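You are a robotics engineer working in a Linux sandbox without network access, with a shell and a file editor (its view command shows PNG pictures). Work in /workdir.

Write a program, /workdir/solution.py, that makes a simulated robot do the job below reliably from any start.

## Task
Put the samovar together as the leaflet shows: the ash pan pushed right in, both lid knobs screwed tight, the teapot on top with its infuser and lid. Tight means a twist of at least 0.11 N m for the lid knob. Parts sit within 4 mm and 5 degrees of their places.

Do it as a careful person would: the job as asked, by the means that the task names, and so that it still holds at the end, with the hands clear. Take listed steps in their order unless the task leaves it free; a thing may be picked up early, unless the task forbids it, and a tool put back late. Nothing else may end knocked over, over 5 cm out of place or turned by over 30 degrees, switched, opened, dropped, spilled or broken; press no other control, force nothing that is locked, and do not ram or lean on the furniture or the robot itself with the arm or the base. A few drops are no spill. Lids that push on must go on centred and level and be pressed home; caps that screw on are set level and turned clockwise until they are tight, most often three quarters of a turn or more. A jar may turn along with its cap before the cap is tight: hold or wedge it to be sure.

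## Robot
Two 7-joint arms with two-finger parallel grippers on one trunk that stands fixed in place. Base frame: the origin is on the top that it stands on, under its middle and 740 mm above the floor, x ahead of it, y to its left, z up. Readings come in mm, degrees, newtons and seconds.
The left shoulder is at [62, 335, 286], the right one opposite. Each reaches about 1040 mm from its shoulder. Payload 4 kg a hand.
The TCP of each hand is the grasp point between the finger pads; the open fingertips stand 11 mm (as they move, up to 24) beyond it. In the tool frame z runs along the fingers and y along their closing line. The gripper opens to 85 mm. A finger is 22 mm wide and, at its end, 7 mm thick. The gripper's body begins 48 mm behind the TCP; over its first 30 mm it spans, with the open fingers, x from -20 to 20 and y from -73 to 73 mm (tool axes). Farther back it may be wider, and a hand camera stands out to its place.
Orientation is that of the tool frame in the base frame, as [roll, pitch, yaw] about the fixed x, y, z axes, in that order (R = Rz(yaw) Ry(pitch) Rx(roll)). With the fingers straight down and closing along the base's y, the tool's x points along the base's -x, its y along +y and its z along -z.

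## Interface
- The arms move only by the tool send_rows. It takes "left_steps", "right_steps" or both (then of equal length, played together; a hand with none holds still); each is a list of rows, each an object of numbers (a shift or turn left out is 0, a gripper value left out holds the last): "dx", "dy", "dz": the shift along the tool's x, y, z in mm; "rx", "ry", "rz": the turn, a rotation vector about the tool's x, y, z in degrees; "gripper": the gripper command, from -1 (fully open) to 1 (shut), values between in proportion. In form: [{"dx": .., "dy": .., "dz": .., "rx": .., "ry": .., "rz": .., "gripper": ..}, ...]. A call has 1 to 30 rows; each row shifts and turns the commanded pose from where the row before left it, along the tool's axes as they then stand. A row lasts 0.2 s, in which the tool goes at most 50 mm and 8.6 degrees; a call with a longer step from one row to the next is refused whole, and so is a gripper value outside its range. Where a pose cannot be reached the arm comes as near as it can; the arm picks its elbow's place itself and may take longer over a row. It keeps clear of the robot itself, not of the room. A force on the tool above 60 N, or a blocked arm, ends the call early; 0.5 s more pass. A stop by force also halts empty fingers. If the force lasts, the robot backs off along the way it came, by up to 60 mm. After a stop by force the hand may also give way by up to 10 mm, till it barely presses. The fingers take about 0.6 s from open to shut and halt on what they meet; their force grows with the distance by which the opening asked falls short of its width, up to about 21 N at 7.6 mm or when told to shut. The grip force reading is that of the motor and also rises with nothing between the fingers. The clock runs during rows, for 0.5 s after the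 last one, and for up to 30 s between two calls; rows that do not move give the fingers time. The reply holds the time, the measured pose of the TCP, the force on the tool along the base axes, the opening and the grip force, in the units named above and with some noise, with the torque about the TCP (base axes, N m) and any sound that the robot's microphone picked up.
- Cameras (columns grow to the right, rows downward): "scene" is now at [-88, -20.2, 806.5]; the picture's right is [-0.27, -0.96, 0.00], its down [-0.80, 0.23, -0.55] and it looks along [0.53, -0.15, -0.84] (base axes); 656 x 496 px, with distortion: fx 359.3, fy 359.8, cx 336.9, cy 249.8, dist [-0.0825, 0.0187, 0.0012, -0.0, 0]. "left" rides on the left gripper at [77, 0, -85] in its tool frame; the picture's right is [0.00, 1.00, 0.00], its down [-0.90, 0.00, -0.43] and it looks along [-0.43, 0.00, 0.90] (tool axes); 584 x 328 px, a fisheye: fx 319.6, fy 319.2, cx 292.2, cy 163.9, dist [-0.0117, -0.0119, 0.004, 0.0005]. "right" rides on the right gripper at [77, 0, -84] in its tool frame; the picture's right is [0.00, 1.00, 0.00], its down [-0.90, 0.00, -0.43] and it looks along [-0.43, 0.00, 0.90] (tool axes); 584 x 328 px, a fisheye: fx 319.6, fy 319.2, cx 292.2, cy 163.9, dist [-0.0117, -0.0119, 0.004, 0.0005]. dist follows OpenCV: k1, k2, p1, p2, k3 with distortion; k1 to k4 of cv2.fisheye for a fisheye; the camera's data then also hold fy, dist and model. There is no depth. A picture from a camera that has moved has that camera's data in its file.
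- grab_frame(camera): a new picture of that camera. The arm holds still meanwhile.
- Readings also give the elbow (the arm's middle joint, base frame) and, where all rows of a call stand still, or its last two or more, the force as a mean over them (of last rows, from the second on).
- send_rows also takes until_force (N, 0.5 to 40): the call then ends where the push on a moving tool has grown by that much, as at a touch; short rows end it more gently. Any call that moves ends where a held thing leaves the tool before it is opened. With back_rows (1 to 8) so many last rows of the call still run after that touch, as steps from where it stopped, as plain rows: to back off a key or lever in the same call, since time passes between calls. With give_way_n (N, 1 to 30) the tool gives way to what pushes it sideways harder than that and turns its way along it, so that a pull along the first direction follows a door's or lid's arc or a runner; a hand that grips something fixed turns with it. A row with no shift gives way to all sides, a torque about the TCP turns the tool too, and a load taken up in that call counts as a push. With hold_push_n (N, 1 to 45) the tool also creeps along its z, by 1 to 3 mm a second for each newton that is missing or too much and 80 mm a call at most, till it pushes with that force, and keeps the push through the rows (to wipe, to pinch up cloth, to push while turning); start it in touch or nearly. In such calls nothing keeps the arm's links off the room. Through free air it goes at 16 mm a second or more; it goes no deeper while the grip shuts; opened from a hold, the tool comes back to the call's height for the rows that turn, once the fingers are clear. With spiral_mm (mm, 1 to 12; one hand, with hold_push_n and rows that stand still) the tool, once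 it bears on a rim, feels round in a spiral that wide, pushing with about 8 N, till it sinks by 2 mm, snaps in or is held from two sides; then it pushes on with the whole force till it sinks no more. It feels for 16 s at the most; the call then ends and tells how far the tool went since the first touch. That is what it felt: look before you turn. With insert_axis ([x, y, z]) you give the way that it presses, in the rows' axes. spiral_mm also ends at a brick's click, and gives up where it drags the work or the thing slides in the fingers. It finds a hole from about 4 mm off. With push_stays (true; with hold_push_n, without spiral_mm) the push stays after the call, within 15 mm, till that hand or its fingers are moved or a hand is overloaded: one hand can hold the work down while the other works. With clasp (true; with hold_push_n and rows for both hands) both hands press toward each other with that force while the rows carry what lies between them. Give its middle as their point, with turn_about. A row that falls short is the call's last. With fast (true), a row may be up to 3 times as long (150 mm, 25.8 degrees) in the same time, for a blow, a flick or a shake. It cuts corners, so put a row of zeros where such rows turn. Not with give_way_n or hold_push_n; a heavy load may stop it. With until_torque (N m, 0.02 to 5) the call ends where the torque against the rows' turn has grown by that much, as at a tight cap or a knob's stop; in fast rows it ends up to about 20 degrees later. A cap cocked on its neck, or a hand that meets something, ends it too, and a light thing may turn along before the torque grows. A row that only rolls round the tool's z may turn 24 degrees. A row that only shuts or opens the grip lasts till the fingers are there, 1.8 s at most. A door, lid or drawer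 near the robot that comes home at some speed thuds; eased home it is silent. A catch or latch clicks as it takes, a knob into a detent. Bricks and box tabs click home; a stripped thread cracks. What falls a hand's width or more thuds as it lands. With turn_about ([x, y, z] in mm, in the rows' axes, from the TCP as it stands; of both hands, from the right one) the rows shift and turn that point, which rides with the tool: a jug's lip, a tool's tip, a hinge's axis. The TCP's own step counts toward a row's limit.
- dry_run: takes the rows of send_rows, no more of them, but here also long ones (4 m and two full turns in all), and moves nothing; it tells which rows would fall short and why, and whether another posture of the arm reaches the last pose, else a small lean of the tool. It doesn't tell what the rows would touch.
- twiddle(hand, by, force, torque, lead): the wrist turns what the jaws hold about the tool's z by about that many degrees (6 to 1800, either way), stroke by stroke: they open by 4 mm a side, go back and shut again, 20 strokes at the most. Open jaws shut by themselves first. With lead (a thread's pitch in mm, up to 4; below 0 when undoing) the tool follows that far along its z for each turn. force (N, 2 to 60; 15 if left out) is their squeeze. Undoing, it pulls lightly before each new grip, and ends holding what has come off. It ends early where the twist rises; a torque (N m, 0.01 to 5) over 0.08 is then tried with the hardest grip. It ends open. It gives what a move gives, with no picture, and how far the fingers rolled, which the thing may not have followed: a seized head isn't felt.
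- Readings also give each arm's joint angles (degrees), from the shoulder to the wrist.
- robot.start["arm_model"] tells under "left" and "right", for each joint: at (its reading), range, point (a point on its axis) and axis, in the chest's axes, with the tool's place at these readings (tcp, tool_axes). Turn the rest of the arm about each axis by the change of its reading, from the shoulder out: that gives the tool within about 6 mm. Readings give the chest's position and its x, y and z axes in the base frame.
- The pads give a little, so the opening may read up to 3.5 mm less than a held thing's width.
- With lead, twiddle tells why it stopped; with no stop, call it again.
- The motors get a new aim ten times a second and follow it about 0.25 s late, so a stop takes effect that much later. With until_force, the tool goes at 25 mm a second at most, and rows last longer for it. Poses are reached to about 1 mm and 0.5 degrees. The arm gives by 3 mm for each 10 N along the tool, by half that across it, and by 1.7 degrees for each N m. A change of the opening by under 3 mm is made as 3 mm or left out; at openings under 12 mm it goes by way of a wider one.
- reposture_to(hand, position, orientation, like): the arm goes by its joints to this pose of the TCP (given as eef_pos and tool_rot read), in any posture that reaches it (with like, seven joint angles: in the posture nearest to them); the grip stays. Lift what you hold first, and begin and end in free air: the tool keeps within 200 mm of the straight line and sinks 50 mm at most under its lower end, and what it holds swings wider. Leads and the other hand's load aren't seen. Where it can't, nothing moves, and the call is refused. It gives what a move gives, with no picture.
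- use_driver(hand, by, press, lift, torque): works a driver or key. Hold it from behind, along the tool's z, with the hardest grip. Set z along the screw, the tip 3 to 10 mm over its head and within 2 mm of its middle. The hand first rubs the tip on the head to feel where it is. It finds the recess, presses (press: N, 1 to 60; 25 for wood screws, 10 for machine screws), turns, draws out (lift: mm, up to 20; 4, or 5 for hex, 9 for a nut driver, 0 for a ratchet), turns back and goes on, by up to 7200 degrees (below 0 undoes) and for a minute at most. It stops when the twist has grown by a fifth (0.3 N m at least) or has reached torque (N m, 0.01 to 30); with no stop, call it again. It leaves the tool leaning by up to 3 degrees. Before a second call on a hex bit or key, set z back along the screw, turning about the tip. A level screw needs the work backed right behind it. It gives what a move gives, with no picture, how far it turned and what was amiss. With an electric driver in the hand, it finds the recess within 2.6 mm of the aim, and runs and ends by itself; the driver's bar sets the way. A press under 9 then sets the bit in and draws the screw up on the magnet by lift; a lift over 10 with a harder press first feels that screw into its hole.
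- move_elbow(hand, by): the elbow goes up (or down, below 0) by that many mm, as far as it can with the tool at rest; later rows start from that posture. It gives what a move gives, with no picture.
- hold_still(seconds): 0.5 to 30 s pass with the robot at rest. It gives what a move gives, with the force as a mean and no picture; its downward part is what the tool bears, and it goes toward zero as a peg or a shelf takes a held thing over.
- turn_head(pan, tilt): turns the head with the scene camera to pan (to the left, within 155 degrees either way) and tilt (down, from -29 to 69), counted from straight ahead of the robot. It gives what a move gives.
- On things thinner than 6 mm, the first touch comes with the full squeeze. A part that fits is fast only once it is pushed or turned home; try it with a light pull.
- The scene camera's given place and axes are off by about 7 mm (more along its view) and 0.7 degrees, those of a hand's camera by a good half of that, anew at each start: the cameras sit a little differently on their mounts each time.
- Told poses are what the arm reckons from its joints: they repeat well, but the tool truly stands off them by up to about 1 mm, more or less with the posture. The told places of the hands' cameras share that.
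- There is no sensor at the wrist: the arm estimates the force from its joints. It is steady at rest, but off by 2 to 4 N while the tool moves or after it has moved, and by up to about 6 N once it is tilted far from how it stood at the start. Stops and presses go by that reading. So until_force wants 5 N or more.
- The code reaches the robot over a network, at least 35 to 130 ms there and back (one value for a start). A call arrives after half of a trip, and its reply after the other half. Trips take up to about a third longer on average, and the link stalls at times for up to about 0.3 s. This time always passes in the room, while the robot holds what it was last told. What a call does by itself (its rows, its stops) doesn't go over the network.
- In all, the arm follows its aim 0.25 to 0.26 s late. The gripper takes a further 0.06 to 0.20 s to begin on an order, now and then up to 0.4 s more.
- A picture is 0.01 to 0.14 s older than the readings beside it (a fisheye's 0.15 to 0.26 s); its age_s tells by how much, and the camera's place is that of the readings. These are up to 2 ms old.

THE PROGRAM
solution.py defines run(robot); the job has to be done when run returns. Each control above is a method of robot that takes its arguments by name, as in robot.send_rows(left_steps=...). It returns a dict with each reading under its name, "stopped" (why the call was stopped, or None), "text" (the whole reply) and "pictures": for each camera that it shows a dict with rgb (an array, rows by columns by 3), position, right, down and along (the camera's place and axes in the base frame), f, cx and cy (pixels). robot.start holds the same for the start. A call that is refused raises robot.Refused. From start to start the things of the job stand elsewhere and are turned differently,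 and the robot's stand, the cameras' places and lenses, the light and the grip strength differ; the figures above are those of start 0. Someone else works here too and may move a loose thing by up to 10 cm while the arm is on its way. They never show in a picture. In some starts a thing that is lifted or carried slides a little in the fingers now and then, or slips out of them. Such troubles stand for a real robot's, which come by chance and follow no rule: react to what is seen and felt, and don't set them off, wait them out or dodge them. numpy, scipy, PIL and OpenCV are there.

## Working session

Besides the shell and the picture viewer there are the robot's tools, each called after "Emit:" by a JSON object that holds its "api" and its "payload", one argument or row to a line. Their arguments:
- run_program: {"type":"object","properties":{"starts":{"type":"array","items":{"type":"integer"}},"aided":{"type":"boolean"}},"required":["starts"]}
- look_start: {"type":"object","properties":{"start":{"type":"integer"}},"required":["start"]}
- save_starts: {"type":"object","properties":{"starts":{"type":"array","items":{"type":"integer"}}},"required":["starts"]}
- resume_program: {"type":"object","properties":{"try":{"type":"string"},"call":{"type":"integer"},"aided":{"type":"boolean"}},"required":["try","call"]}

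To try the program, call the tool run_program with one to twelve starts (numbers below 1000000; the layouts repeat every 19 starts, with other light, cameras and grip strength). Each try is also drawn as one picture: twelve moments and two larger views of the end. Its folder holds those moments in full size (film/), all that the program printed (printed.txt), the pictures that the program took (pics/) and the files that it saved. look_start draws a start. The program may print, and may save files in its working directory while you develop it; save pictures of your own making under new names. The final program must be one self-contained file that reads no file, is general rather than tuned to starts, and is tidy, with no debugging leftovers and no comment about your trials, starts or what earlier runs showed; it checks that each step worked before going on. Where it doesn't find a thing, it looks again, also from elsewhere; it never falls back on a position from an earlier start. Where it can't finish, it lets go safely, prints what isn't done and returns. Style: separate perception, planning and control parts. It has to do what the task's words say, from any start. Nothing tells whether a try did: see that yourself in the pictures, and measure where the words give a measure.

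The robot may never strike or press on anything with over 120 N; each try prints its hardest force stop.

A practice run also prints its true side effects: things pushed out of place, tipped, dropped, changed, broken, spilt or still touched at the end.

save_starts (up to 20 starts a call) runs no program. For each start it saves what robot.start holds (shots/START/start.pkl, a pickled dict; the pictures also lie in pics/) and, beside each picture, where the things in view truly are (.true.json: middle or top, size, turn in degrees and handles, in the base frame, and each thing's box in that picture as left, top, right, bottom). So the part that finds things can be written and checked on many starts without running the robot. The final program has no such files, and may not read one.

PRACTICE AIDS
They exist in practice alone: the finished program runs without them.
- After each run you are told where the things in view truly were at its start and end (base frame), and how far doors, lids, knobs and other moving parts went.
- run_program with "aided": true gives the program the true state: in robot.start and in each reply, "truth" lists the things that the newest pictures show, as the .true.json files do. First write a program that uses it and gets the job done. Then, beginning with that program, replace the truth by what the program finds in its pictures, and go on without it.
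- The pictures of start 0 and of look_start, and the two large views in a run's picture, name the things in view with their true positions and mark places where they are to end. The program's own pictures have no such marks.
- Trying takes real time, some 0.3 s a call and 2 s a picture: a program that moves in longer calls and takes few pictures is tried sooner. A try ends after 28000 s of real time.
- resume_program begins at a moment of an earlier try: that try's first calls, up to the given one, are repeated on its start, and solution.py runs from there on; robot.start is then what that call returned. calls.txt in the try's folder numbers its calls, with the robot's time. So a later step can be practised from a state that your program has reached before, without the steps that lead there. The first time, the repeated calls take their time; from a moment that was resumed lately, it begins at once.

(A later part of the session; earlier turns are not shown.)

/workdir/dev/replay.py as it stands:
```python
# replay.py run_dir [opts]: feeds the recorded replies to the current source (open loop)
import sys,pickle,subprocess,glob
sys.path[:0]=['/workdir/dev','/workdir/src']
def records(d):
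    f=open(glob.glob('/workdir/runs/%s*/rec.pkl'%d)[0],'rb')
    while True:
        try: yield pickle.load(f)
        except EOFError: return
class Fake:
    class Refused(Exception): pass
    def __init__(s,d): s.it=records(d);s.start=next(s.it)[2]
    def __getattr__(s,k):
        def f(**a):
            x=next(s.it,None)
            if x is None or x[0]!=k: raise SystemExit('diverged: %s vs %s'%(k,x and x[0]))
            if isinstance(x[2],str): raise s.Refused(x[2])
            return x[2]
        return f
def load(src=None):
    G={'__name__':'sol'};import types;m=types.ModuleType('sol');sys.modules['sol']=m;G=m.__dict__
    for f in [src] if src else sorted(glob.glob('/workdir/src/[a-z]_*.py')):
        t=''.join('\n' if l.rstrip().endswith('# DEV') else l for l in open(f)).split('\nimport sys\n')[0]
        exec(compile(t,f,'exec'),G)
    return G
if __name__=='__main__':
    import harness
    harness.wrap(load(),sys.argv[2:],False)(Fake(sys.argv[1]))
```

```bash
cd /workdir; cat src/c_parts.py; cat dev/rp.py; cat dev/drops2.py
```

```text
from b_shape import *  # DEV


def boiler_shape():
    s = Shape()
    s.box((-70, -70, 10.4), (-23.1, 70, 45.8), BRASS).box((23.1, -70, 10.4), (70, 70, 45.8), BRASS)
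    s.box((-70, -70, 10.4), (70, 70, 14.4), BRASS).box((-70, -70, 38.8), (70, 70, 45.8), BRASS)
    s.box((-23.1, -69.8, 14.4), (23.1, 69, 38.8), HOLLOW).box((-70, 69, 10.4), (70, 70, 45.8), BRASS)
    for x in (-58, -46, -34.2, 34.2, 46, 58):
        s.lathe([(4.8, 0, BLACK), (0, 0, BLACK)], (x, -70.1, 25.8), Y)
    for x, y in itertools.product((-54, 54), repeat=2):
        s.lathe([(8, 0, BLACK), (8, 10.4, BLACK)], (x, y, 0))
    s.lathe([(50.3, 45.8, COPPER), (66, 54.3, COPPER), (72.5, 72.6, COPPER), (72.7, 139, COPPER), (71.2, 160.1, COPPER),
             (68, 160.1, IRON), (68, 70, IRON), (56.1, 54.6, STEEL), (22.3, 54.6, IRON), (22.3, 180, STEEL),
             (20.1, 180, HOLLOW), (20.1, 60, HOLLOW), (0, 60, HOLLOW)])
    s.moat = MOAT
    s.tube([(-69, 0, 72.2), (-120, 0, 72.2)], [6.9, 6.9], BRASS)
    s.lathe([(0, 59.8, BRASS), (10.8, 59.8, BRASS), (10.8, 86, BRASS), (5.9, 86, HOLLOW), (5.9, 79.7, HOLLOW),
             (0, 79.7, HOLLOW)], (-120, 0, 0))
    return s.tube([(-126, 0, 72.2), (-146.5, 0, 71.7), (-150.3, 0, 66.4), (-152.1, 0, 50.3)], [4.9] * 4, BRASS)


def pan_shape():
    s = Shape().box((-22, 0, 0.3), (22, 57.2, 2.3), BLACK).box((-19.5, 57.2, 1.6), (19.5, 62.7, 19.1), BLACK)
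    for low, high in ((-22, 0), (-19.7, 57.2)), ((19.7, 0), (22, 57.2)), ((-22, 54.5), (22, 57.2)), ((-22, 0), (22, 3)):
        s.box((*low, 0.3), (*high, 20.8), BLACK)
    return s.box((-29, -2, 0), (29, 0, 27.8), BRASS).box((-6.8, -41.7, 8.4), (6.8, -2, 21.7), BROWN)


def handle_shape():
    s = Shape().lathe([(0, 0, BRASS), (4, 0, BRASS), (4.7, 1.9, BRASS), (4.7, 20.4, BRASS), (8, 20.4, BRASS),
                       (8, 22.8, BRASS), (4, 22.8, BRASS), (4, 26.6, BRASS)])
    return s.rounded_box((-4.1, -14.7, 25.6), (4.1, 14.7, 46.9), 2.5, BROWN)


def lid_shape():
    s = Shape().lathe([(64.6, 0, COPPER), (64.6, 5.9, COPPER), (72.2, 5.9, COPPER), (72.2, 8.8, COPPER),
                       (27.7, 15.4, COPPER), (27.7, 29.8, COPPER), (24.1, 29.8, COPPER), (24.1, 14.3, COPPER),
                       (62.6, 5.9, COPPER), (62.6, 0, COPPER), (64.6, 0, COPPER)])
    for x in (-STUD, STUD):
        s.lathe([(7, 8, BRASS), (7, 19.9, BRASS), (2.7, 19.9, BRASS), (2.7, 31.5, BRASS), (0, 31.5, BRASS)], (x, 0, 0))
    return s


def teapot_shape():
    s = Shape().lathe([(0, 0, TEAL), (24.1, 0, TEAL), (24.1, 5.4, TEAL), (32.5, 5.4, TEAL), (36.8, 14, TEAL),
                       (41, 22.7, CREAM), (41, 32.3, TEAL), (39.7, 40, TEAL), (36.4, 47.5, TEAL), (29.5, 55.6, TEAL),
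                       (25.8, 59.3, TEAL), (25.8, 71.3, CREAM), (22, 71.3, ANY), (22, 10, ANY), (0, 10, ANY)])
    s.tube([(-39, 0, 25), (-55.5, 0, 31.5), (-61, 0, 54), (-70.5, 0, 61)], [5] * 4, TEAL)
    return s.tube([(27, 0, 48.3), (55, 0, 51.8), (64.3, 0, 47.4), (67.5, 0, 35), (61.5, 0, 22.6), (35, 0, 20.2)], [4] * 6, BLACK)


def leaflet_shape():
    """The leaflet and its strut, with a margin."""
    s = Shape().box((-222, 0, -8), (222, 309, 10), CREAM, LEAFLET_FACE)
    return s.box((-222, 0, -10), (222, 272, 8), CREAM, shift(y=96.5) @ turn(X, 102))


STUD = 55.0  # from the middle of the lid
BOILER_TOP = 163.0
MOAT = 22.3, 68.0, 68.0  # the water space round the boiler's chimney
LEAFLET_FACE = shift(y=-96.5) @ turn(X, 62)
BLOCK = np.array([80, 22, 15.2])
TABLE_DEPTH = 860.0
SHAPES = dict(
    boiler=boiler_shape(), pan=pan_shape(), handle=handle_shape(), lid=lid_shape(), teapot=teapot_shape(),
    leaflet=leaflet_shape(),
    insert=Shape().lathe([(0, 0, IRON), (16.5, 0, IRON), (18.1, 2.8, IRON), (18.1, 90, IRON), (22.5, 90, IRON),
                          (22.5, 100.4, IRON), (21.2, 102, IRON), (15, 102, HOLLOW), (15, 5, HOLLOW), (0, 5, HOLLOW)]),
    knob=Shape().lathe([(0, 8, HOLLOW), (3.5, 8, HOLLOW), (3.5, 0, BRASS), (8.4, 0, BRASS), (8.4, 11.4, BLACK),
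                        (10.8, 14.6, BLACK), (10.8, 28.4, BLACK), (8.1, 32.8, BLACK), (0, 32.8, BLACK)]),
    ring=Shape().lathe([(24.5, 0, BRASS), (28.8, 0, BRASS), (28.8, 31.9, BRASS), (25.1, 31.9, BRASS), (24.5, 0, BRASS)]),
    infuser=Shape().lathe([(0, 0, STEEL), (17.4, 0, STEEL), (21, 5.8, STEEL), (21, 39, STEEL), (25.8, 39, STEEL),
                           (25.8, 50.5, STEEL), (19.1, 50.5, IRON), (19.1, 4, STEEL), (0, 4, STEEL)]),
    potlid=Shape().lathe([(0, 0, TEAL), (18, 0, TEAL), (18, 6, TEAL), (26, 6, TEAL), (26, 7.6, TEAL),
                          (17.2, 12, TEAL), (7.4, 13.8, BLACK), (7.4, 27.2, BLACK), (5, 30.3, BLACK), (0, 30.3, BLACK)]),
    block=Shape().box(BLOCK * (-1, -1, 0), BLOCK, WOOD).lathe(
        [(9.8, 15.2, WOOD), (9.8, 30, WOOD), (5.6, 30, BROWN), (5.6, 17, BROWN), (0, 17, BROWN)], (-56, 0, 0)),
    mast=Shape().tube([(0, 0, 0), (0, 0, 42)], [52, 52], ANY).box((-130, -27, 42), (92, 27, 102), ANY)
    .tube([(-15, 0, 100), (-160, 0, 720)], [30, 30], ANY),
    head=Shape().tube([(-110, 0, 700), (-110, 0, 900)], [90, 90], ANY),
    wall=Shape().box((-1500, 0, 0), (1500, 400, 1500), ANY),
)
for each in SHAPES.values():
    each.done()

# How often a part looks the same in one turn about its own axis.
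ROUND = 24
REPEATS = dict(boiler=1, pan=1, handle=2, insert=ROUND, lid=2, knob=ROUND, ring=ROUND, teapot=1, infuser=ROUND,
               potlid=ROUND, block=1, leaflet=1)

# The materials that give a thing away.
SIGNS = dict(boiler=[COPPER, BRASS, HOLLOW, IRON], lid=[COPPER], block=[WOOD], teapot=[TEAL], potlid=[TEAL], ring=[BRASS],
             pan=[BLACK, BROWN], insert=[IRON, HOLLOW], infuser=[IRON], knob=[BLACK, BRASS], handle=[BROWN, BRASS])

# The turns by which a thing is easily mistaken.
FLIPS = dict(boiler=(0, 90, 180, 270), teapot=(0, 180), block=(0, 180))

# The ways that a part can rest on the table, as turns about its x and y axes; the first is upright.
RESTS = dict(
    pan=[(0, 0), (187, 0), (-90, 83), (-90, -83)], handle=[(0, 0), (0, 99), (0, 180)], insert=[(0, 0), (0, 87), (0, 180)],
    lid=[(0, 0), (180, 0)], knob=[(0, 0), (0, 90), (0, 180)], ring=[(0, 0), (0, 90)],
    teapot=[(0, 0), (105, 0), (-105, 0), (180, 0)], infuser=[(0, 0), (0, 82), (0, 180)], potlid=[(0, 0), (0, 133)],
    boiler=[(0, 0)], block=[(0, 0)], leaflet=[(0, 0)],
)


def resting(kind, rest, x=0.0, y=0.0, yaw=0.0, floor=0.0):
    """The pose of a part that rests in that way with its middle over (x, y)."""
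    R = rotation(Z, yaw) @ rotation(Y, rest[1]) @ rotation(X, rest[0])
    middle = R @ SHAPES[kind].centre
    return pose((x - middle[0], y - middle[1], floor - (SHAPES[kind].hull @ R[2]).min()), R)


def all_rests(kind):
    """Ways to rest that are spread evenly over all that a part can take when it leans on something."""
    if REPEATS[kind] == ROUND:
        return [(0, tilt) for tilt in range(20, 161, 28)]
    return [(137.5 * i, float(np.degrees(np.arcsin(s)))) for i, s in enumerate(np.linspace(0.97, -0.97, 40)[:40 // REPEATS[kind]])]


def alike(kind, T):
    """All poses in which the part looks and works as it does at T."""
    return np.array([T @ turn(Z, 360 * i / REPEATS[kind]) for i in range(REPEATS[kind])])


def nearest_alike(kind, T, near):
    """Of the poses in which the part looks and works as it does at T, the one that is turned most like near."""
    if REPEATS[kind] == ROUND:
        return pose(T[:3, 3], swing(near[:3, 2], T[:3, 2]) @ near[:3, :3])
    return min(alike(kind, T), key=lambda each: gap(each, near)[1])


def finger_tip(opening):
    """How far the fingertips stand beyond the TCP."""
    return np.sqrt(57.0 ** 2 - (opening / 2 - 6.2) ** 2) - 33.0


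# The straight edges of a pad that its hand's camera sees, from the middle of its inner face's tip.
PAD_LINES = np.array([[(-11, 0.12, -35), (-11, 0.12, -7)], [(-5, 0, 0.13), (5, 0, 0.13)],
                      [(9.5, 1, -0.85), (9.5, 6, -0.85)], [(11, 1.8, -35), (11, 1.8, -6)],
                      [(11, 6.75, -35), (11, 6.75, -6)], [(11, 1.5, -37.22), (11, 6.5, -37.22)]])


def fingers_shape(opening):
    """What a hand's camera sees of its own gripper, in the tool's frame."""
    s, y, tip = Shape(), opening / 2, finger_tip(opening)
    for side in (1, -1):
        s.box((-11, side * y, tip - 37.5), (11, side * (y + 7), tip), BLACK)
        s.box((-9, side * (y + 7), tip - 52), (9, side * (y + 14), tip - 6), BLACK)
        s.box((-19.5, side * (y - 1), tip - 56), (19.5, side * (y + 13), tip - 38), BLACK)
        coupler = shift(0, side * (y + 17), tip - 48) @ turn(X, side * (36 - opening / 3))
        s.box((-14, -11, -45), (14, 11, 6), BLACK, coupler)
        knuckle = shift(0, side * (y + 6), tip - 45) @ turn(X, -side * np.degrees(np.arcsin((y - 6.2) / 57)))
        s.box((-20, -8, -57), (20, 8, 0), BLACK, knuckle)
    return s.done()


@dataclass(eq=False)
class Grip:
    T: np.ndarray  # the tool in the part's frame
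    width: float
    lean: float  # of the tool from the part's axis
    spread: float  # the opening with which the hand comes and goes
    cost: float
    blind: bool = False  # the hand's camera can't tell how the part lies in the fingers
    give: float = 4.0  # by how much the opening may differ from the width


def lean_cost(lean):
    return abs(lean) * (0.5 if lean > 0 else 0.8)


def grips_at(point, width, holds, headings=(0,), leans=range(-165, 181, 15)):
    """Grips across a point. Each hold says how far from the pads' tips and middles the point lies."""
    found = []
    for yaw, lean, (rank, (depth, aside)) in itertools.product(headings, leans, enumerate(holds)):
        side = np.sign(np.sin(np.radians(2 * lean)).round(6))
        if side or not aside:
            T = pose(point, rotation(Z, yaw)) @ turn(Y, 180 + lean) @ shift(aside * side, 0, depth - finger_tip(width))
            cost = 6 * rank + lean_cost(lean)
            found += [Grip(T, width, lean, width + 14, cost), Grip(T, width, lean, width + 7, cost + 20)]
    return found


def grips_by_the_ends(length):
    """Grips for a short round part that lies too close to something to be taken by its sides."""
    T = shift(z=length / 2) @ turn(X, 90) @ turn(Y, 90)
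    return [Grip(T @ shift(z=depth - finger_tip(length)), length, 90, length + 10, 110) for depth in (6, 3)]


def rough_grips(kind, T):
    """Grips from all sides about the middle of a part that lies at T. It may turn as the fingers shut."""
    found = []
    for yaw, lean, depth in itertools.product(range(0, 360, 20), (0, 20, -20, 40, -40), (5, 0)):
        tool = inverse(T) @ pose(apply(T, SHAPES[kind].centre), rotation(Z, yaw)) @ turn(Y, 180 + lean)
        across = apply(inverse(tool), SHAPES[kind].hull)[:, 1]
        width = np.ptp(across)
        if width < 78:
            tool = tool @ shift(0, across.min() + width / 2, depth - finger_tip(width))
            found.append(Grip(tool, width, lean, width + 7, width + 0.3 * abs(lean) - 3 * depth, True, max(width - 6, 4)))
    return sorted(found, key=lambda grip: grip.cost)


def pan_grips():
    """Next to the pan's front plate, the fingers can't slip far when they push."""
    near, far = (grips_at((0, y, 15), 14, [(8, 0), (5, 0)], (90, -90)) for y in (-19, -29))
    for grip in near + far:
        grip.blind = grip.T[1, 0] < -0.3
        grip.cost += 10 * grip.blind + 30 * (grip in far)
    return near + far


def handle_grips():
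    """A handle that lies flat leaves room for no more than the pads' tips or corners; upside down, it offers its pin."""
    good = grips_at((0, 0, 37), 29.3, [(8, 0), (5, 0)], leans=range(-75, 76, 15))
    scant = grips_at((0, 0, 32), 29.3, [(3, -8)], leans=(45, -45, 60, -60, 75, -75))
    scant += grips_at((0, 0, 35), 29.3, [(2.5, 0)], leans=(90, -90))
    scant += grips_at((0, 0, 5), 9.4, [(3, -5)], leans=(120, -120, 135, -135, 150, -150))
    return good + [replace(grip, cost=grip.cost + 12) for grip in scant]


# Grips on the boiler's rim, across from its slot.
RIM = [Grip(shift(0, 70.3, 152) @ turn(Z, yaw) @ turn(Y, 180 + lean) @ shift(z=10 - finger_tip(6)), 6, lean, 28, 0.3 * abs(lean))
       for yaw in (0, 180) for lean in (0, 25, -25, 50)]
GRIPS = dict(
    pan=pan_grips(),
    handle=handle_grips(),
    insert=grips_at((0, 0, 96), 45, [(5.5, 0), (3, 0)]),
    lid=grips_at((0, 0, 23.5), 55.3, [(5.5, 0), (3, 0), (3, 4)], range(0, 180, 15), range(-60, 61, 15)),
    knob=grips_at((0, 0, 22), 21.4, [(6, 0), (6, -5), (3, -4)]) + grips_by_the_ends(32.8),
    ring=grips_at((0, 0, 19), 57.6, [(10, 0), (6, 0)]),
    teapot=grips_at((0, 0, 66.5), 51.6, [(5, 0), (3, 0)], range(0, 360, 15), range(-60, 61, 15)),
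    infuser=grips_at((0, 0, 45), 51.6, [(5, 0), (3, 0)]),
    potlid=grips_at((0, 0, 22), 14.8, [(6, 0), (3.5, 0), (3, 4)]),
)


@dataclass
class Seat:
    """Where a part belongs, in the frame of the boiler, and how it goes in."""
    name: str
    on: str
    place: tuple
    depth: float
    way: tuple = (0, 0, -1)
    thread: float = 0.0  # how far it is screwed on after it bears
    play: float = 0.0  # how far off its carrier's middle it surely goes in
    proof: float = 0.28  # how well its model must suit a picture to tell it from the empty seat


SEATS = [
    Seat("pan", "boiler", (0, -70, 15.7), 63, (0, 1, 0)),
    Seat("handle", "boiler", (-120, 0, 66.4), 20),
    Seat("insert", "boiler", (0, 0, 90.2), 90, proof=0.42),
    Seat("lid", "boiler", (0, 0, 154.3), 22),
    Seat("knob 1", "lid", (-STUD, 0, 175.0), 12, thread=3.1),
    Seat("knob 2", "lid", (STUD, 0, 175.0), 12, thread=3.1),
    Seat("ring", "insert", (0, 0, 184.1), 7, play=1.2),
    Seat("teapot", "ring", (0, 0, 210.3), 5.7, play=0.6),
    Seat("infuser", "teapot", (0, 0, 242.9), 39, play=0.8, proof=0.47),
    Seat("potlid", "infuser", (0, 0, 287.9), 5.5, play=0.5, proof=0.54),
]
SEAT_OF = {seat.name: seat for seat in SEATS}
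PLACES = {"boiler": np.eye(4), **{seat.name: pose(seat.place) for seat in SEATS}}


def kind_of(name):
    return name.split()[0]
# helpers to rebuild pictures of a recorded run: R=Run('019'); w=R.watcher(n); p=R.pic(n,w)
import sys;sys.path[:0]=['/workdir/dev','/workdir/src']
from vt import *
from i_job import *
from replay import records
import glob,re
from harness import NAMES as TN
class Run:
    def __init__(s,d):
        s.d=glob.glob('/workdir/runs/%s*'%d)[0];s.L=list(records(d));s.rig=Rig(type('R',(),{'start':s.L[0][2]}))
    def state(s,n):
        k=max(k for k in (int(re.findall(r'state(\d+)',f)[0]) for f in glob.glob(s.d+'/state*.pkl')) if k<=n)
        return pickle.load(open(s.d+'/state%d.pkl'%k,'rb'))
    def watcher(s,n):
        d=s.state(n)[0];w=Watcher();w.__dict__.update(d,world=World(**d['world']));return w
    def at(s,n):
        s.rig.reading=[r for k,a,r in s.L[:n+1] if not isinstance(r,str) and 'left_eef_pos' in r][-1];return s.rig
    def pic(s,n,w):
        k,a,r=s.L[n];return w.picture(a['camera'],r['pictures'][a['camera']],s.at(n).bodies())
    def truth(s,n,name): return [t for t in s.L[n][2]['truth'] if TN.get(t['name'])==name]
    def frames(s,cam=None): return [i for i,(k,a,r) in enumerate(s.L) if k=='grab_frame' and cam in(None,a['camera'])]
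    def cases(s,kind=None):
        f=open(s.d+'/cases.pkl','rb')
        while True:
            try: k,ns,a,d=pickle.load(f)
            except EOFError: return
            if kind in(None,k): yield k,ns,a,d
    def case(s,c):
        k,ns,a,d=copy.deepcopy(c);w=Watcher();w.__dict__.update({x:y for x,y in d.items() if y is not None},world=World(**d['world']))
        return w,[s.pic(n,w) for n in ns],a
def vec(T): return np.r_[T[:3,3],rotvec(T[:3,:3])]
def raw(R,n,sc=1): k,a,r=R.L[n];return cv2.resize(r['pictures'][a['camera']]['rgb'][...,::-1].copy(),None,fx=sc,fy=sc)
# practice only: lets go of some parts once over the samovar, beside their seat; skips pan and handle
_lower=Job.lower_in;DROPPED=set();RND=[]
def _lo(j,T,seat):
    if not RND: RND.append(np.random.default_rng(int(abs(j.rig.robot.start['pictures']['scene']['f'])*1000)))
    r=RND[0];rig,h=j.rig,j.hand
    if seat.name not in DROPPED:
        DROPPED.add(seat.name)
        if r.random()<dict(insert=.35,lid=.35).get(seat.name,.35 if seat.thread else .7):
            v=rotation(Z,360*r.random())@X*(18+47*r.random());c=j.world.things['boiler'][:3,3]
            require(rig.line(h,moved(rig.aims[h],(c+v-j.world.middle(seat.name))*(1,1,0)+8*Z)))
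            rig.open_to(h,rig.opening(h)+6);rig.open_to(h,0)
            raise Trouble('FORCED %s %.0f'%(seat.name,np.linalg.norm(v)))
    _lower(j,T,seat)
Job.lower_in=_lo
def _as(j):
    j.done={'pan','handle'}
    if any(succeeds(j.survey) for _ in range(3)): j.work_on()
Job.assemble=_as
PATIENCE=8
```

```bash
cd /workdir; cat src/d_body.py | sed -n 95,212p; cat dev/l; cat dev/log; cat dev/ed.py; cat dev/harness.py
```

```text
            points, axes, now = self.forward(q)
            D = T[..., :3, :3] @ now[:, :3, :3].transpose(0, 2, 1)
            twist = 0.5 * np.stack([D[:, 2, 1] - D[:, 1, 2], D[:, 0, 2] - D[:, 2, 0], D[:, 1, 0] - D[:, 0, 1]], 1)
            error = np.hstack([T[..., :3, 3] - now[:, :3, 3], 300 * twist])
            done = np.linalg.norm(error, axis=1) < 0.3
            if i == rounds or done.all():
                return q, done
            J = np.concatenate([np.cross(axes, now[:, None, :3, 3] - points), 300 * axes], axis=2)
            step = J @ np.linalg.solve(J.transpose(0, 2, 1) @ J + 20 * np.eye(6), error[..., None])
            q += np.clip(np.degrees(step[..., 0]), -15, 15)

    def postures(self, T):
        """Rough postures that put the tool at T with the elbow in a row of places."""
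        if not self.reaches(T):
            return np.empty((0, 7))
        reach = T[:3, 3] - self.hand * T[:3, 2] - self.shoulder
        span = np.linalg.norm(reach)
        along = reach / span
        up = unit(Z - along * along[2] + 1e-6 * X)
        foot = (span ** 2 + self.upper ** 2 - self.fore ** 2) / (2 * span)
        a = np.radians(np.arange(-90, 91, 10))[:, None]
        elbow = foot * along + np.sqrt(self.upper ** 2 - foot ** 2) * (np.cos(a) * up + np.sin(a) * np.cross(along, up))
        side, elbow = np.repeat([1, -1], len(elbow)), np.tile(elbow, (2, 1))
        q1 = np.degrees(np.arctan2(side * elbow[:, 1], side * elbow[:, 0]))
        q2 = side * np.degrees(np.arccos(np.clip(elbow[:, 2] / self.upper, -1, 1)))
        R = spin_matrices(Z, q1) @ spin_matrices(Y, q2)
        fore = np.einsum("nji,nj->ni", R, unit(reach - elbow))
        q3, q4 = np.degrees(np.arctan2(fore[:, 1], fore[:, 0])), np.degrees(np.arccos(fore[:, 2]))
        R = R @ spin_matrices(Z, q3) @ spin_matrices(Y, q4)
        W = R.transpose(0, 2, 1) @ T[:3, :3] @ self.tool[:3, :3].T
        q5, q7 = np.degrees(np.arctan2(W[:, 1, 2], W[:, 0, 2])), np.degrees(np.arctan2(W[:, 2, 1], -W[:, 2, 0]))
        q = np.column_stack([q1, q2, q3, q4, q5, np.degrees(np.arccos(np.clip(W[:, 2, 2], -1, 1))), q7]) * self.signs
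        return q[self.slack(q) > 3]


@dataclass
class World:
    """What is known to stand where."""
    things: dict = field(default_factory=lambda: {"mast": np.eye(4), "head": np.eye(4)})
    table: tuple = None  # its pose and its half sizes
    fitted: set = field(default_factory=set)  # the parts that are at their seats

    def changed(self, **poses):
        """A copy with some things elsewhere, or without those given as None."""
        things = {name: T for name, T in {**self.things, **poses}.items() if T is not None}
        return World(things, self.table, self.fitted)

    def middle(self, name):
        return apply(self.things[name], SHAPES[kind_of(name)].centre)

    def samovar(self, boiler=None):
        """The poses of the boiler and of all that is fitted to it, if need be for another pose of the boiler."""
        change = np.eye(4) if boiler is None else boiler @ inverse(self.things["boiler"])
        return {name: change @ self.things[name] for name in ("boiler", *sorted(self.fitted))}

    def goal(self, seat):
        """Where a part is to sit: as near to its place on the boiler as the part that carries it lets it be."""
        boiler = self.things["boiler"]
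        carrier = nearest_alike(seat.on, self.things[seat.on], boiler @ PLACES[seat.on])
        off = (apply(carrier @ inverse(PLACES[seat.on]), seat.place) - apply(boiler, seat.place)) * (1, 1, 0)
        return moved(boiler @ pose(seat.place), unit(off) * max(0.0, np.linalg.norm(off) - seat.play))

    def offset(self, seat):
        """How a part lies in the frame of its goal."""
        goal = self.goal(seat)
        return inverse(goal) @ nearest_alike(kind_of(seat.name), self.things[seat.name], goal)

    def is_fast(self, seat):
        """Whether a part sticks in its slot or on its thread, so that it can't be lifted."""
        if kind_of(seat.name) not in ("pan", "knob") or seat.on not in self.samovar():
            return False
        offset = self.offset(seat)
        aside, out = np.linalg.norm(np.cross(offset[:3, 3], seat.way)), -offset[:3, 3] @ seat.way
        return aside < 6 and out < seat.depth - 5 and gap(offset, np.eye(4))[1] < 15

    def turn_lid_with(self, seat):
        """Turns the lid and its knobs to where this knob was seen."""
        lid = self.things["lid"]
        was, seen = (heading(T[:3, 3] - lid[:3, 3]) for T in (self.goal(seat), self.things[seat.name]))
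        self.things["lid"] = lid @ turn(Z, seen - was)
        self.things.update({each.name: self.goal(each) for each in SEATS if each.thread and each.name in self.fitted and each != seat})

    def top(self):
        """The top of the samovar."""
        height = max(apply(T, SHAPES[kind_of(name)].skin)[:, 2].max() for name, T in self.samovar().items())
        return apply(self.things["boiler"], height * Z)

    def inside_table(self, points):
        T, half = self.table
        return (half - np.abs(apply(inverse(T), points)[..., :2])).min(-1)

    def floor(self, points):
        """The height of what a loose part would rest on at these points."""
        if "block" not in self.things:
            return np.zeros(points.shape[:-1])
        return BLOCK[2] * (np.abs(apply(inverse(self.things["block"]), points)[..., :2]) < BLOCK[:2]).all(-1)

    def floors_about(self, point, span):
        return np.unique(self.floor(point + span * np.mgrid[-1:2, -1:2, 0:1].reshape(3, -1).T))

    def has_place(self, name, T):
        """Whether a thing at that pose would rest on the table or the block, clear of the others."""
        shape, others = SHAPES[kind_of(name)], self.changed(**{name: None})
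        points = apply(T, np.vstack([shape.skin, shape.centre]))
        borne = np.abs(others.floors_about(points[-1], 5) - points[:, 2].min()).min() < 5
        room = others.room(points[:, None], 0.0)
        return borne and self.inside_table(points[-1]) > -10 and room.min() > -6 and np.median(room) > 2

    def room(self, centres, radii, enough=40.0, table=True):
        """The least gap between each set of balls and the table or the things on it."""
        points, radii = centres.reshape(-1, 3), np.broadcast_to(radii, centres.shape[:-1]).ravel()
        d = np.minimum(points[:, 2] - radii + (0 if table else enough), enough)
        for name, T in self.things.items():
            shape = SHAPES[kind_of(name)]
            near = np.flatnonzero(np.sum((points - self.middle(name)) ** 2, 1) < (shape.radius + radii + enough) ** 2)
            if len(near):
                d[near] = np.minimum(d[near], shape.distance((points[near] - T[:3, 3]) @ T[:3, :3]) - radii[near])
        return d.reshape(centres.shape[:-1]).min(-1)
#!/bin/bash
# short trace
/workdir/dev/log $1 $2 $3 | grep -v "\] send\|STATE\|\] repo.*(array\|changed \[\] missing\|samovar moved" | sed 's/ t[0-9]*\]/]/; s/np.float..//g; s/ yaw - / /; s/None //; s/-0\. /0 /g; s/\. / /g; s/\.\]/]/g' | cut -c1-${W:-140}
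#!/bin/bash
# log RUN [from to]: condensed trace
f=$(ls -d /workdir/runs/$1*| head -1)/trace.txt; [ -f $f ] || f=${f%trace.txt}printed.txt
awk -v a=${2:-0} -v b=${3:-99999} '{ if (match($0,/^\[[0-9]+/)) n=substr($0,2,RLENGTH-1)+0; if (n>=a && n<=b) print }' $f | sed 's/stopped in row \([0-9]*\) ([a-z]* hand): the force on the tool changed.*/STOP/; s/  */ /g; s/est-true //; s/\[ /[/g; s/ \]/]/g; s/ c[0-9]*\]/]/' | cut -c1-${W:-190}
def sub(p,*pairs):
    p=p if p[0]=='/' else '/workdir/src/'+p;s=open(p).read()
    for a,b in pairs:
        assert s.count(a)==1,(s.count(a),a)
        s=s.replace(a,b)
    open(p,'w').write(s)
def cut(f,a,b,new):
    p='/workdir/src/'+f;s=open(p).read();i=s.index(a);j=s.index(b,i);open(p,'w').write(s[:i]+new+s[j:])
# tracing + recording of all robot replies (for offline replay)
import pickle,time,json,warnings,numpy as np,traceback,sys,zlib
np.set_printoptions(suppress=True,linewidth=220,precision=2)
NAMES={'samovar boiler':'boiler','ash pan':'pan','tap handle':'handle','charcoal insert':'insert','boiler lid':'lid','teapot ring':'ring','enamel teapot':'teapot','tea infuser':'infuser','teapot lid':'potlid','lid knob':'knob','small parts block':'block','samovar leaflet':'leaflet'}
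class Rec:
    def __init__(s,robot,record):
        s.r=robot;s.start=robot.start;s.Refused=robot.Refused;s.f=open('rec.pkl','wb') if record else None;s.n=0;s.truth=robot.start.get('truth');s.put(('start',{},robot.start))
    def put(s,x):
        if s.f: pickle.dump(x,s.f);s.f.flush()
    def __getattr__(s,k):
        def f(**a):
            s.n+=1
            try: r=getattr(s.r,k)(**a)
            except s.Refused as e: s.put((k,a,str(e)));raise
            s.put((k,a,r))
            if k=='grab_frame': s.truth=r.get('truth')
            return r
        return f
def wrap(G,opts,record=True):
    g=type('G',(),{})();g.__dict__=G;run0=G['run'];S={}
    out=open('trace.txt','w') if record else sys.stdout
    def P(*a): print('[%d t%.0f c%.0f]'%(S['rec'].n,S['job'].rig.reading['time_s'],time.process_time()-S['c0']),*a,flush=True,file=out)
    def both(t):
        P(t)
        if record: print(S['rec'].n,t.replace('Trouble: ','').replace('stopped ','')[:52],flush=True)
    G['print']=both
    def after(cls,name,fn):
        f=getattr(cls,name)
        def w(self,*a,**k):
            r=f(self,*a,**k)
            try: fn(self,r,*a,**k)
            except Exception: traceback.print_exc(file=sys.stdout)
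            return r
        setattr(cls,name,w)
    def before(cls,name,fn):
        f=getattr(cls,name)
        def w(self,*a,**k):
            fn(self,*a,**k);return f(self,*a,**k)
        setattr(cls,name,w)
    def vec(T): return np.r_[T[:3,3],g.rotvec(T[:3,:3])]
    def tr(name,T=None):
        t=S['rec'].truth;w=S['job'].world
        if not t or (T is None and name not in w.things): return ''
        T=w.things[name] if T is None else T;k=g.kind_of(name);c=g.apply(T,g.SHAPES[k].centre)
        L=[x for x in t if NAMES.get(x['name'])==k]
        if not L: return ''
        x=min(L,key=lambda x:np.linalg.norm(c-x['centre']))
        return '<%s est-true %s yaw %s tilt %.1f/%s>'%(name,(c-x['centre']).round(1),'%.1f'%g.wrap(g.heading(T[:3,0])-x['yaw'],360/g.REPEATS[k]) if g.REPEATS[k]<24 else '-',g.angle_between(T[:3,2],g.Z),x['tilt'])
    G['P'],G['tr'],G['S']=P,tr,S
    before(g.Job,'__init__',lambda j,r:S.update(job=j))
    def mv(rig,r,hand,aim,control,args):
        T=rig.tool(hand);rd=rig.reading;guard='until_force' in args or 'until_torque' in args
        q=np.array(args['like']) if 'like' in args else None
        if r or guard or rd.get('heard') or (q is not None and np.abs(rig.posture(hand)-q).max()>8):
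            P('   ',control[:4],hand,'at',T[:3,3].round(1),'err',(T[:3,3]-aim[:3,3]).round(1),'F',rig.force(hand),'op',rig.opening(hand),rd.get('heard') or '',(r or '')[:70],'' if q is None else (q.round(),rig.posture(hand).round()))
    after(g.Rig,'move',mv)
    after(g.Rig,'twiddle',lambda rig,r,hand,**k:P('    twiddle',rig.tool(hand)[:3,3],rig.posture(hand).round(),{k:v for k,v in rig.reading.items() if not k.startswith(('left','right','chest','text','pictures','truth','head '))}))
    W=g.Watcher
    after(W,'read_room',lambda w,r,p:P('room',w.world.table[1]*2,'drawings %.1f'%w.drawings,w.world.things['leaflet'][:2,3].round(),tr('leaflet'),tr('boiler')))
    after(W,'calibrate_hand',lambda w,r,p:P('mount',p[0].camera,vec(w.mounts[p[0].camera]),[round(g.judge(x,w.world.things,'boiler').quality,2) for x in p],tr('boiler')))
    after(W,'calibrate_head',lambda w,r,p:P('mount scene',vec(w.mounts['scene'])))
    def rv0(w,p,*a): S['old']=dict(w.world.things)
    def rv(w,r,p,*a):
        ch=['%s %s'%(n,'new' if n not in S['old'] else '%.0f'%np.linalg.norm(g.apply(S['old'][n],g.SHAPES[g.kind_of(n)].centre)-w.world.middle(n))) for n,T in w.world.things.items() if n not in S['old'] or np.linalg.norm(g.apply(S['old'][n],g.SHAPES[g.kind_of(n)].centre)-w.world.middle(n))>6]
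        if ch or w.missing(): P('  review',p.camera,'changed',ch,'missing',w.missing())
    before(W,'review',rv0);after(W,'review',rv)
    def qs(w,ps,n): return ' '.join('%.2f/%.2f/%.2f'%(v.share,v.edges,v.colours) for v in (g.judge(p,w.world.things,n) for p in ps))
    after(W,'measure',lambda w,r,ps,n:n in w.world.fitted or P('  measure',n,w.world.middle(n).round(1),qs(w,ps,n),tr(n)))
    def ins(w,r,ps,seat):
        n=seat.name;goal=w.world.goal(seat);T=g.nearest_alike(g.kind_of(n),w.world.things[n],goal)
        P('  inspect',n,r,'off',vec(g.inverse(goal)@T),qs(w,ps,n),tr(n))
    after(W,'inspect',ins)
    def fs0(w,*a,**k): S['b']=w.world.things['boiler']
    before(W,'follow_samovar',fs0)
    after(W,'follow_samovar',lambda w,r,p,f=None:P("  samovar moved",vec(g.inverse(S['b'])@w.world.things['boiler'])[[0,1,5]],qs(w,[p],'lid' if 'lid' in w.world.fitted else 'boiler'),tr('boiler'),tr('lid') if 'lid' in w.world.fitted else ''))
    def inf(w,r,p,n,tool,held):
        if r is None: P('  in fingers',n,'unseen',tr(n));return
        l=S['job'].load;s=g.shift(z=15);v=g.judge(p,{**w.world.things,n:tool@r},n)
        P('  in fingers',n,vec(g.inverse(s)@r@g.inverse(l.taken)@s),'%.2f/%.2f/%.2f'%(v.share,v.edges,v.colours),'op',S['job'].rig.opening(S['job'].hand),tr(n,tool@l.taken))
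    after(W,'in_fingers',inf)
    before(g.Job,'take',lambda j,t:P('TAKE',t.name,t.hand,'seat' if t.seated else 'table %s'%t.place.T[:2,3].round(),'lean',t.grip.lean,'w',t.grip.width,'cost %.0f'%t.cost,t.pick.q.round(),t.place.q.round()))
    before(g.Job,'look_at',lambda j,p,*a:P('LOOK AT',p))
    after(g.Job,'insert',lambda j,r,seat,T:P('  inserted',seat.name,'short %.1f'%(j.rig.tool(j.hand)[2,3]-T[2,3])))
    after(g.Job,'push_pan',lambda j,r,seat,T:P('  pan short %.1f'%((j.tool_for(j.world.goal(seat))-j.rig.tool(j.hand))[:3,3]@j.world.goal(seat)[:3,1])))
    before(g.Job,'shunt',lambda j,h,st,c:P('SHUNT',h,vec(g.inverse(c[0])@c[-1])))
    def dump(j,seat):
        P('STATE',seat.name);w=j.watcher;pickle.dump((dict(w.__dict__,world=w.world.__dict__),j.planner.parks,j.hand,j.done),open('state%d.pkl'%S['rec'].n,'wb'))
    before(g.Job,'advance',dump)
    def restore(path):
        def survey(j):
            d,j.planner.parks,j.hand,*x=pickle.load(open(path,'rb'));j.watcher.__dict__.update(d,world=g.World(**d['world']));j.done=set(x[0] if x else j.world.fitted);j.world.fitted=set(j.world.fitted)
            for n,T in j.world.things.items(): j.world.things[n]=g.pose(T[:3,3],g.Rotation.from_matrix(T[:3,:3]).as_matrix())
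        g.Job.survey=survey
    G['restore']=restore
    after(W,'sight_samovar',lambda w,r,p:P('  sight samovar',p.camera,r,qs(w,[p],'lid' if 'lid' in w.world.fitted else 'boiler'),tr('boiler')))
    def case(kind):
        def f(w,ps,*a):
            if record: pickle.dump((kind,[p.n for p in (ps if isinstance(ps,list) else [ps])],a,dict(w.__dict__,world=dict(w.world.__dict__),spots=None,searched=None)),S.setdefault('cases',None) or S.__setitem__('cases',open('cases.pkl','wb')) or S['cases']);S['cases'].flush()
        before(W,kind,f)
    for k in ('in_fingers','measure','follow_samovar','review','sight_samovar'): case(k)
    after(W,'picture',lambda w,r,*a:setattr(r,'n',S['rec'].n))
    def run(robot):
        warnings.simplefilter('ignore');S['c0']=time.process_time();S['rec']=Rec(robot,record);t0=time.time()
        for o in opts: exec(open(o).read() if o.endswith('.py') else o,G)
        try: run0(S['rec'])
        except Exception: traceback.print_exc(file=sys.stdout)
        both('END real %.0f s'%(time.time()-t0))
    return run
```

```bash
cd /workdir; sed -n 150,427p src/f_vision.py
```

```text
    @property
    def found(self):
        return self.share > 0.35 and self.quality > 0.5 + 0.15 * (1 - self.share)


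def judge(picture, things, name):
    faces, edges = Faces(picture, things, name), Edges(picture, things, name)
    if len(faces.points) < 10 or len(edges.points) < 10:
        return Verdict(0.0, 0.0, 0.0)
    offsets, strengths = edges.matches(2.0)
    support = np.minimum(2 * strengths, 1) * np.exp(-0.5 * (offsets / 1.2) ** 2)
    colours = suits(sample(picture.tints, faces.pixels), faces.material)
    return Verdict(faces.share, np.average(support.max(1), weights=edges.worth), colours.mean(), faces.area)


def judge_together(picture, things, names):
    verdicts = np.array([astuple(judge(picture, things, name)) for name in names])
    alone = {name: things[name] for name in names}
    whole = sum(Faces(picture.unmasked(), alone, name).area for name in names)
    area = verdicts[:, 3]
    return Verdict(area.sum() / (whole + 1), *np.average(verdicts[:, 1:3], 0, area), area.sum())


def best_fit(pictures, things, name, trials, enough=1.0):
    """Fits a thing from several starts, each with a handicap, a pose and a group; returns the best merit and its pose."""
    best = -1.0, None
    for handicap, T, group in trials:
        if best[0] < enough - handicap:
            fitted = adjust(pictures, {**things, name: T}, [group], (7, 3, 2))
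            verdicts = [judge(picture, fitted, name) for picture in pictures]
            merit = np.average([each.quality for each in verdicts], weights=[each.share + 1e-3 for each in verdicts]) - handicap
            best = max(best, (merit, fitted[name]), key=first)
    return best


def edge_maps(picture):
    """For each of six directions and each pixel, what speaks for an edge."""
    smooth = cv2.GaussianBlur(picture.rgb, (0, 0), 0.7)
    dx, dy = (cv2.Sobel(smooth, -1, *way, scale=1 / 8) / (smooth.mean(2, keepdims=True) + 0.2) for way in ((1, 0), (0, 1)))
    steps = [np.abs(dx * np.cos(a) + dy * np.sin(a)).max(2) for a in np.arange(6, dtype=np.float32) * np.pi / 6]
    return np.array([cv2.GaussianBlur(np.clip(18 * (step - across) - 0.2, 0, 1.3), (0, 0), 0.8) - 0.25
                     for step, across in zip(steps, steps[3:] + steps[:3])])


def shift_to_pads(pictures):
    """The shift of a hand's camera, in its own frame, with which the pads are where its pictures show them."""
    picture, edges = pictures[0], PadEdges(pictures[0])
    maps = np.sum([edge_maps(each) for each in pictures], 0)
    shifts = np.mgrid[-10:10.1:0.8, -10:10.1:0.8, -15:15.1:1.5].reshape(3, -1).T
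    pixels = picture.project(edges.points - (shifts @ picture.T[:3, :3].T)[:, None])
    scores = sum(sample(maps[i], pixels[:, edges.direction == i]).sum(1) for i in range(6))
    return pose(shifts[scores.argmax()])


SEEDS = dict(boiler=2, lid=2, infuser=8, knob=5, handle=5)


class Evidence:
    """For each pixel, what speaks for each material and for edges of six directions, beyond the things known."""

    def __init__(self, picture, world):
        self.picture = picture
        self.likely = np.array([likelihood(picture.tints, material) for material in range(ANY)])
        self.known = np.logaddexp(self.likely[TABLE], -2.5)
        T, half = world.table
        top = apply(T, np.mgrid[-1:1:40j, -1:1:40j, 0:1].reshape(3, -1).T * [*(half - 8), 0])
        self.clear = picture.open & picture.silhouette([top])
        self.steps, self.stack = edge_maps(picture), None
        for name, T in in_sight(world.things):
            self.explain(name, T)

    def explain(self, name, T):
        covered = self.picture.outline_of(SHAPES[kind_of(name)], T, 1)
        if name == "block":
            self.known[covered] = np.logaddexp(self.likely[WOOD][covered], -2.5)
            self.steps[:, covered] *= 0.5
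        else:
            self.clear &= ~covered
        self.stack = None

    def set_against(self, things):
        """Takes these things as the backdrop before which a part may show."""
        picture, (rows, columns) = self.picture, np.indices(self.clear.shape).reshape(2, -1)
        depth, material, _, owner = cast_all(things, picture.eye, picture.rays(np.c_[columns, rows].astype(float)))
        depth, material, owner = (each.reshape(self.clear.shape) for each in (depth, np.minimum(material, HOLLOW), owner))
        self.known = np.logaddexp(np.take_along_axis(self.likely, material[None], 0)[0], -2.5)
        self.steps[:, ndimage.morphological_gradient(depth + 100 * material, 5) > 15] = 0
        self.clear, self.stack = self.clear | picture.open & (owner != ""), None

    def at(self, channels, pixels):
        if self.stack is None:
            self.stack = np.concatenate([np.clip((self.likely - self.known) / 2, -1, 1), self.steps]) * self.clear
            self.stack[[STEEL, CREAM]] = 0
            self.stack[:, [0, -1]] = self.stack[:, :, [0, -1]] = 0
        height, width = self.clear.shape
        columns, rows = (np.clip(pixels[..., i] + 0.5, 0, end - 1).astype(np.int32) for i, end in enumerate((width, height)))
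        return self.stack.ravel()[(channels * height + rows) * width + columns]

    def samples(self, things):
        """Points on the faces and edges of these things, what should show there, and how much that counts."""
        picture, samples = self.picture.unmasked(), []
        for name in things:
            faces = Faces(picture, things, name)
            edges, plain = Edges(picture, things, name, 1.5 * faces.step), faces.material < ANY
            samples += [(faces.points[plain], faces.material[plain], np.full(plain.sum(), faces.step ** 2)),
                        (edges.points, ANY + edges.direction, 5 * edges.worth * faces.step)]
        return map(np.concatenate, zip(*samples))

    def outskirts(self, samovar):
        """The score of what stands out from the boiler's round body."""
        points, channels, weights = self.samples(samovar)
        beyond = np.linalg.norm((points - samovar["boiler"][:3, 3])[:, :2], axis=1) > 76
        return self.at(channels, self.picture.project(points)) @ (weights * beyond)

    def slide_group(self, things, step, count):
        """The best of the shifts of these things that lie on a level grid, after its score."""
        picture, (points, channels, weights) = self.picture, self.samples(things)
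        offsets = step * np.mgrid[-count:count + 1, -count:count + 1].reshape(2, -1).T
        pixels = picture.project(points)
        rates = np.array([(picture.project(points + axis) - pixels).ravel() for axis in (X, Y)])
        scores = self.at(channels, pixels + (offsets @ rates).reshape(len(offsets), -1, 2)) @ weights
        return scores.max(), np.append(offsets[scores.argmax()], 0)

    def slide(self, kind, T, step, count):
        """The best of the poses that lie on a level grid about T, after its score."""
        score, offset = self.slide_group({kind: T}, step, count)
        return score, moved(T, offset)

    def best_near(self, kind, rest, spot):
        """The best pose of a part that rests in that way near a spot on its floor, after its score."""
        shape, size, upright = SHAPES[kind], self.picture.pixel_size(spot), rest[0] % 180 == rest[1] % 180 == 0
        period = 360 if not upright else 0 if REPEATS[kind] == ROUND else 360 / REPEATS[kind]
        span = 0.6 * shape.radius + 6
        step, bulky = max(1.3 * size, span / 10), upright and kind in ("boiler", "lid", "teapot")
        rounds = [(np.arange(0, period, 60 if bulky else 20), step, int(span / step) + 1), ([-7, 0, 7], step / 2.5, 4)]
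        rounds += [(np.arange(0, period, 10), step / 6, 1)] * bulky + [([-3, 0, 3], step / 6, 3)]
        score, T = 0.0, resting(kind, rest, spot[0], spot[1], 0, spot[2])
        for yaws, step, count in rounds:
            about = pose(T[:3, 3] if bulky else apply(T, shape.centre))
            tries = [self.slide(kind, about @ turn(Z, yaw) @ inverse(about) @ T, step, count) for yaw in (yaws if period else [0])]
            score, T = max(tries, key=first)
            if score < 0:
                break
        return score, T

    def grounded(self, kind, T, floor):
        """The pose moved along the line of sight till the part touches that floor."""
        ray = apply(T, SHAPES[kind].centre) - self.picture.eye
        return moved(T, ray * (floor - apply(T, SHAPES[kind].hull)[:, 2].min()) / ray[2])

    def tip_to_fit(self, kind, T, floor):
        """Tips a part this way and that for as long as its score grows; returns the score and the pose."""
        best, centre, size = (-np.inf, T), pose(SHAPES[kind].centre), self.picture.pixel_size(T[:3, 3])
        for angle in (12, 12, 8, 8, 5, 3):
            tipped = [best[1] @ centre @ turn(axis, sense * angle) @ inverse(centre) for axis in (X, Y, Z) for sense in (1, -1)]
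            best = max([best] + [self.slide(kind, self.grounded(kind, each, floor), size, 4) for each in tipped], key=first)
        return best

    def seeds(self, kind, world):
        """Spots on the table or the block where the part's colours gather."""
        shape, (T, half), cell = SHAPES[kind], world.table, 4.0
        grid = apply(T, np.mgrid[-half[0]:half[0]:cell, -half[1]:half[1]:cell, 0:1].transpose(1, 2, 3, 0)[:, :, 0])
        grid[..., 2] = world.floor(grid)
        pixels = self.picture.project(grid + shape.centre[2] * Z)
        signs = np.maximum(0, np.max([self.at(material, pixels) for material in SIGNS[kind]], 0))
        busy = np.maximum(0, np.max([self.at(ANY + direction, pixels) for direction in range(6)], 0))
        signs, busy = (ndimage.gaussian_filter(each, shape.radius / cell / 3.5) for each in (signs, busy))
        signs *= np.minimum(1, 12 * busy)
        peaks = (signs == ndimage.maximum_filter(signs, int(1.5 * shape.radius / cell) | 1)) & (signs > 0.05)
        return grid[peaks][np.argsort(-signs[peaks])]


def best_facing(evidences, world, boiler):
    """The boiler's pose, turned so that its tap and its plinth are where the pictures show them."""
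    def score(T):
        return sum(each.outskirts(world.samovar(T)) * each.picture.pixel_size(T[:3, 3]) for each in evidences)

    return max((boiler @ turn(Z, yaw) for yaw in range(0, 360, 4)), key=score)


def level_group(world, name, slack=8.0, yaw=10.0):
    """A thing on its own, free to shift and turn on its floor."""
    return Group([name], pose(world.middle(name)), (slack, slack, 0, 0, 0, yaw))


def resting_poses(evidence, world, name, spot, rests):
    """Yields the poses that fit best for a thing that rests near a spot in one of these ways."""
    kind, picture = kind_of(name), evidence.picture
    for rest, floor in itertools.product(rests, world.floors_about(spot, 20)):
        score, T = evidence.best_near(kind, rest, picture.on_level(picture.project(spot), floor))
        for flip in FLIPS.get(kind, [0]) if score > 0 else []:
            there = world.changed(**{name: T @ turn(Z, flip)})
            yield adjust([picture], there.things, [level_group(there, name)], (4, 2))[name]


def leaning_poses(evidence, world, name, spot):
    """Yields the poses that fit best for a part that lies anyhow near a spot."""
    kind = kind_of(name)
    rough = sorted((evidence.best_near(kind, rest, spot) for rest in RESTS[kind] + all_rests(kind)), key=first)[-6:]
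    for _, T in sorted((evidence.tip_to_fit(kind, T, spot[2]) for score, T in rough if score > 0), key=first)[-3:]:
        there = world.changed(**{name: T})
        yield adjust([evidence.picture], there.things, [Group([name], pose(there.middle(name)), (3, 3, 0.5, 4, 4, 4))], (5, 3, 2))[name]


def poses_on_samovar(picture, world, kind):
    """Yields the rough poses that fit best for a part that lies on the boiler or in it."""
    evidence, others = Evidence(picture, world), world.samovar()
    evidence.set_against(others)
    for rest, floor in itertools.product(RESTS[kind], [BOILER_TOP] + [MOAT[2]] * ("lid" not in (kind, *others))):
        spots = [apply(others["boiler"] @ turn(Z, angle), (46, 0, floor)) for angle in range(0, 360, 30)]
        for _, T in sorted((evidence.best_near(kind, rest, spot) for spot in spots), key=first)[-2:]:
            for each in T, evidence.tip_to_fit(kind, T, floor)[1]:
                if world.room(apply(each, SHAPES[kind].skin), 0.0) > -14:
                    yield each


def discover(picture, world, names, fallen=()):
    """Looks all over the table for these things, and returns the poses of those that it finds."""
    evidence, found, world = Evidence(picture, world), {}, world.changed()

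    def appraise(name, poses, handicap=0.0):
        for T in poses:
            verdict = judge(picture, {**world.things, name: T}, name)
            verdict.edges -= handicap
            if verdict.found and world.has_place(name, T):
                yield verdict.quality, T

    def candidates(name):
        kind, offers = kind_of(name), []
        spots = evidence.seeds(kind, world)[:SEEDS.get(kind, 3)]
        for spot in spots:
            offers += appraise(name, resting_poses(evidence, world, name, spot, RESTS[kind][:None if kind in (*fallen, "knob") else 1]))
        for spot in spots[:2] if kind in fallen and kind in GRIPS and picture.camera != "scene" else ():
            if all(quality < 0.72 for quality, _ in offers):
                offers += appraise(name, leaning_poses(evidence, world, name, spot), 0.08)
        return [(evidence.slide(kind, T, 0.0, 0)[0] * quality ** 2, name, T) for quality, T in offers]

    for batch in (["boiler"], ["lid", "block", "teapot"], ["ring", "potlid", "pan", "insert"], ["infuser", "knob", "handle"]):
        for _ in range(2):
            wanted = {kind_of(name): name for name in reversed(names) if kind_of(name) in batch and name not in found}
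            offers = sorted((offer for name in wanted.values() for offer in candidates(name)), key=first, reverse=True)
            for _, name, T in offers:
                if name not in found and world.has_place(name, T):
                    found[name] = world.things[name] = T
                    evidence.explain(name, T)
            if not offers:
                break
    return found


def find_leaflet(pictures, world):
    """Where the leaflet's rows of drawings match best: how many of the twelve do, and its pose."""
    panels = np.array([(x, y, 0) for y in (220, 131, 40) for x in (-147, -49, 49, 147)])
    hues = np.array([1, 1, 1, 1, 1, 1, 1, 1, -1, -1, 1, 1])
    marks = apply(LEAFLET_FACE, panels[:, None] + [(-8, -8, 0), (8, -8, 0), (0, 8, 0), (-44, 0, 0), (44, 0, 0)])
    layers = []
    for picture in pictures:
        shown = picture.open & ~np.any([picture.outline_of(SHAPES[kind_of(name)], T, 2) for name, T in in_sight(world.things)
                                        if name != "leaflet"], 0)
        layers.append(np.dstack([picture.tints[..., 0], suits(picture.tints, CREAM), shown]).astype(np.float32))

    def match(spots, R):
        scores = []
        for picture, layer in zip(pictures, layers):
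            red, paper, shown = np.moveaxis(sample(layer, picture.project(spots[:, None, None] + marks @ R.T)), -1, 0)
            ink = np.clip(hues * (red[..., :3].mean(-1) - red[..., 3:].mean(-1)) / (0.09 + 0.04 * hues), 0, 1)
            facing = (picture.eye - spots - R @ LEAFLET_FACE[:3, 3]) @ R @ LEAFLET_FACE[:3, 2] > 30
            scores.append((1.5 * ink * paper[..., 3:].min(-1) - 0.5) * shown.min(-1) * facing[:, None])
        total = np.sum(scores, (0, 2))
        return total.max(), np.max(scores, 0)[total.argmax()].sum(), pose(spots[total.argmax()], R)

    T, half = world.table
    back = np.mgrid[100 - half[0]:half[0] - 100:16, 0:half[1] - 60:16, 0:1].reshape(3, -1).T
    best = max((match(apply(T, back * side), T[:3, :3] @ rotation(Z, 90 - 90 * side + yaw))
                for side in (1, -1) for yaw in range(-42, 43, 6)), key=first)[2]
    near = np.mgrid[-20:21:4, -20:21:4, 0:1].reshape(3, -1).T + best[:3, 3]
    return max((match(near, best[:3, :3] @ rotation(Z, yaw)) for yaw in range(-6, 7)), key=first)[1:]
```

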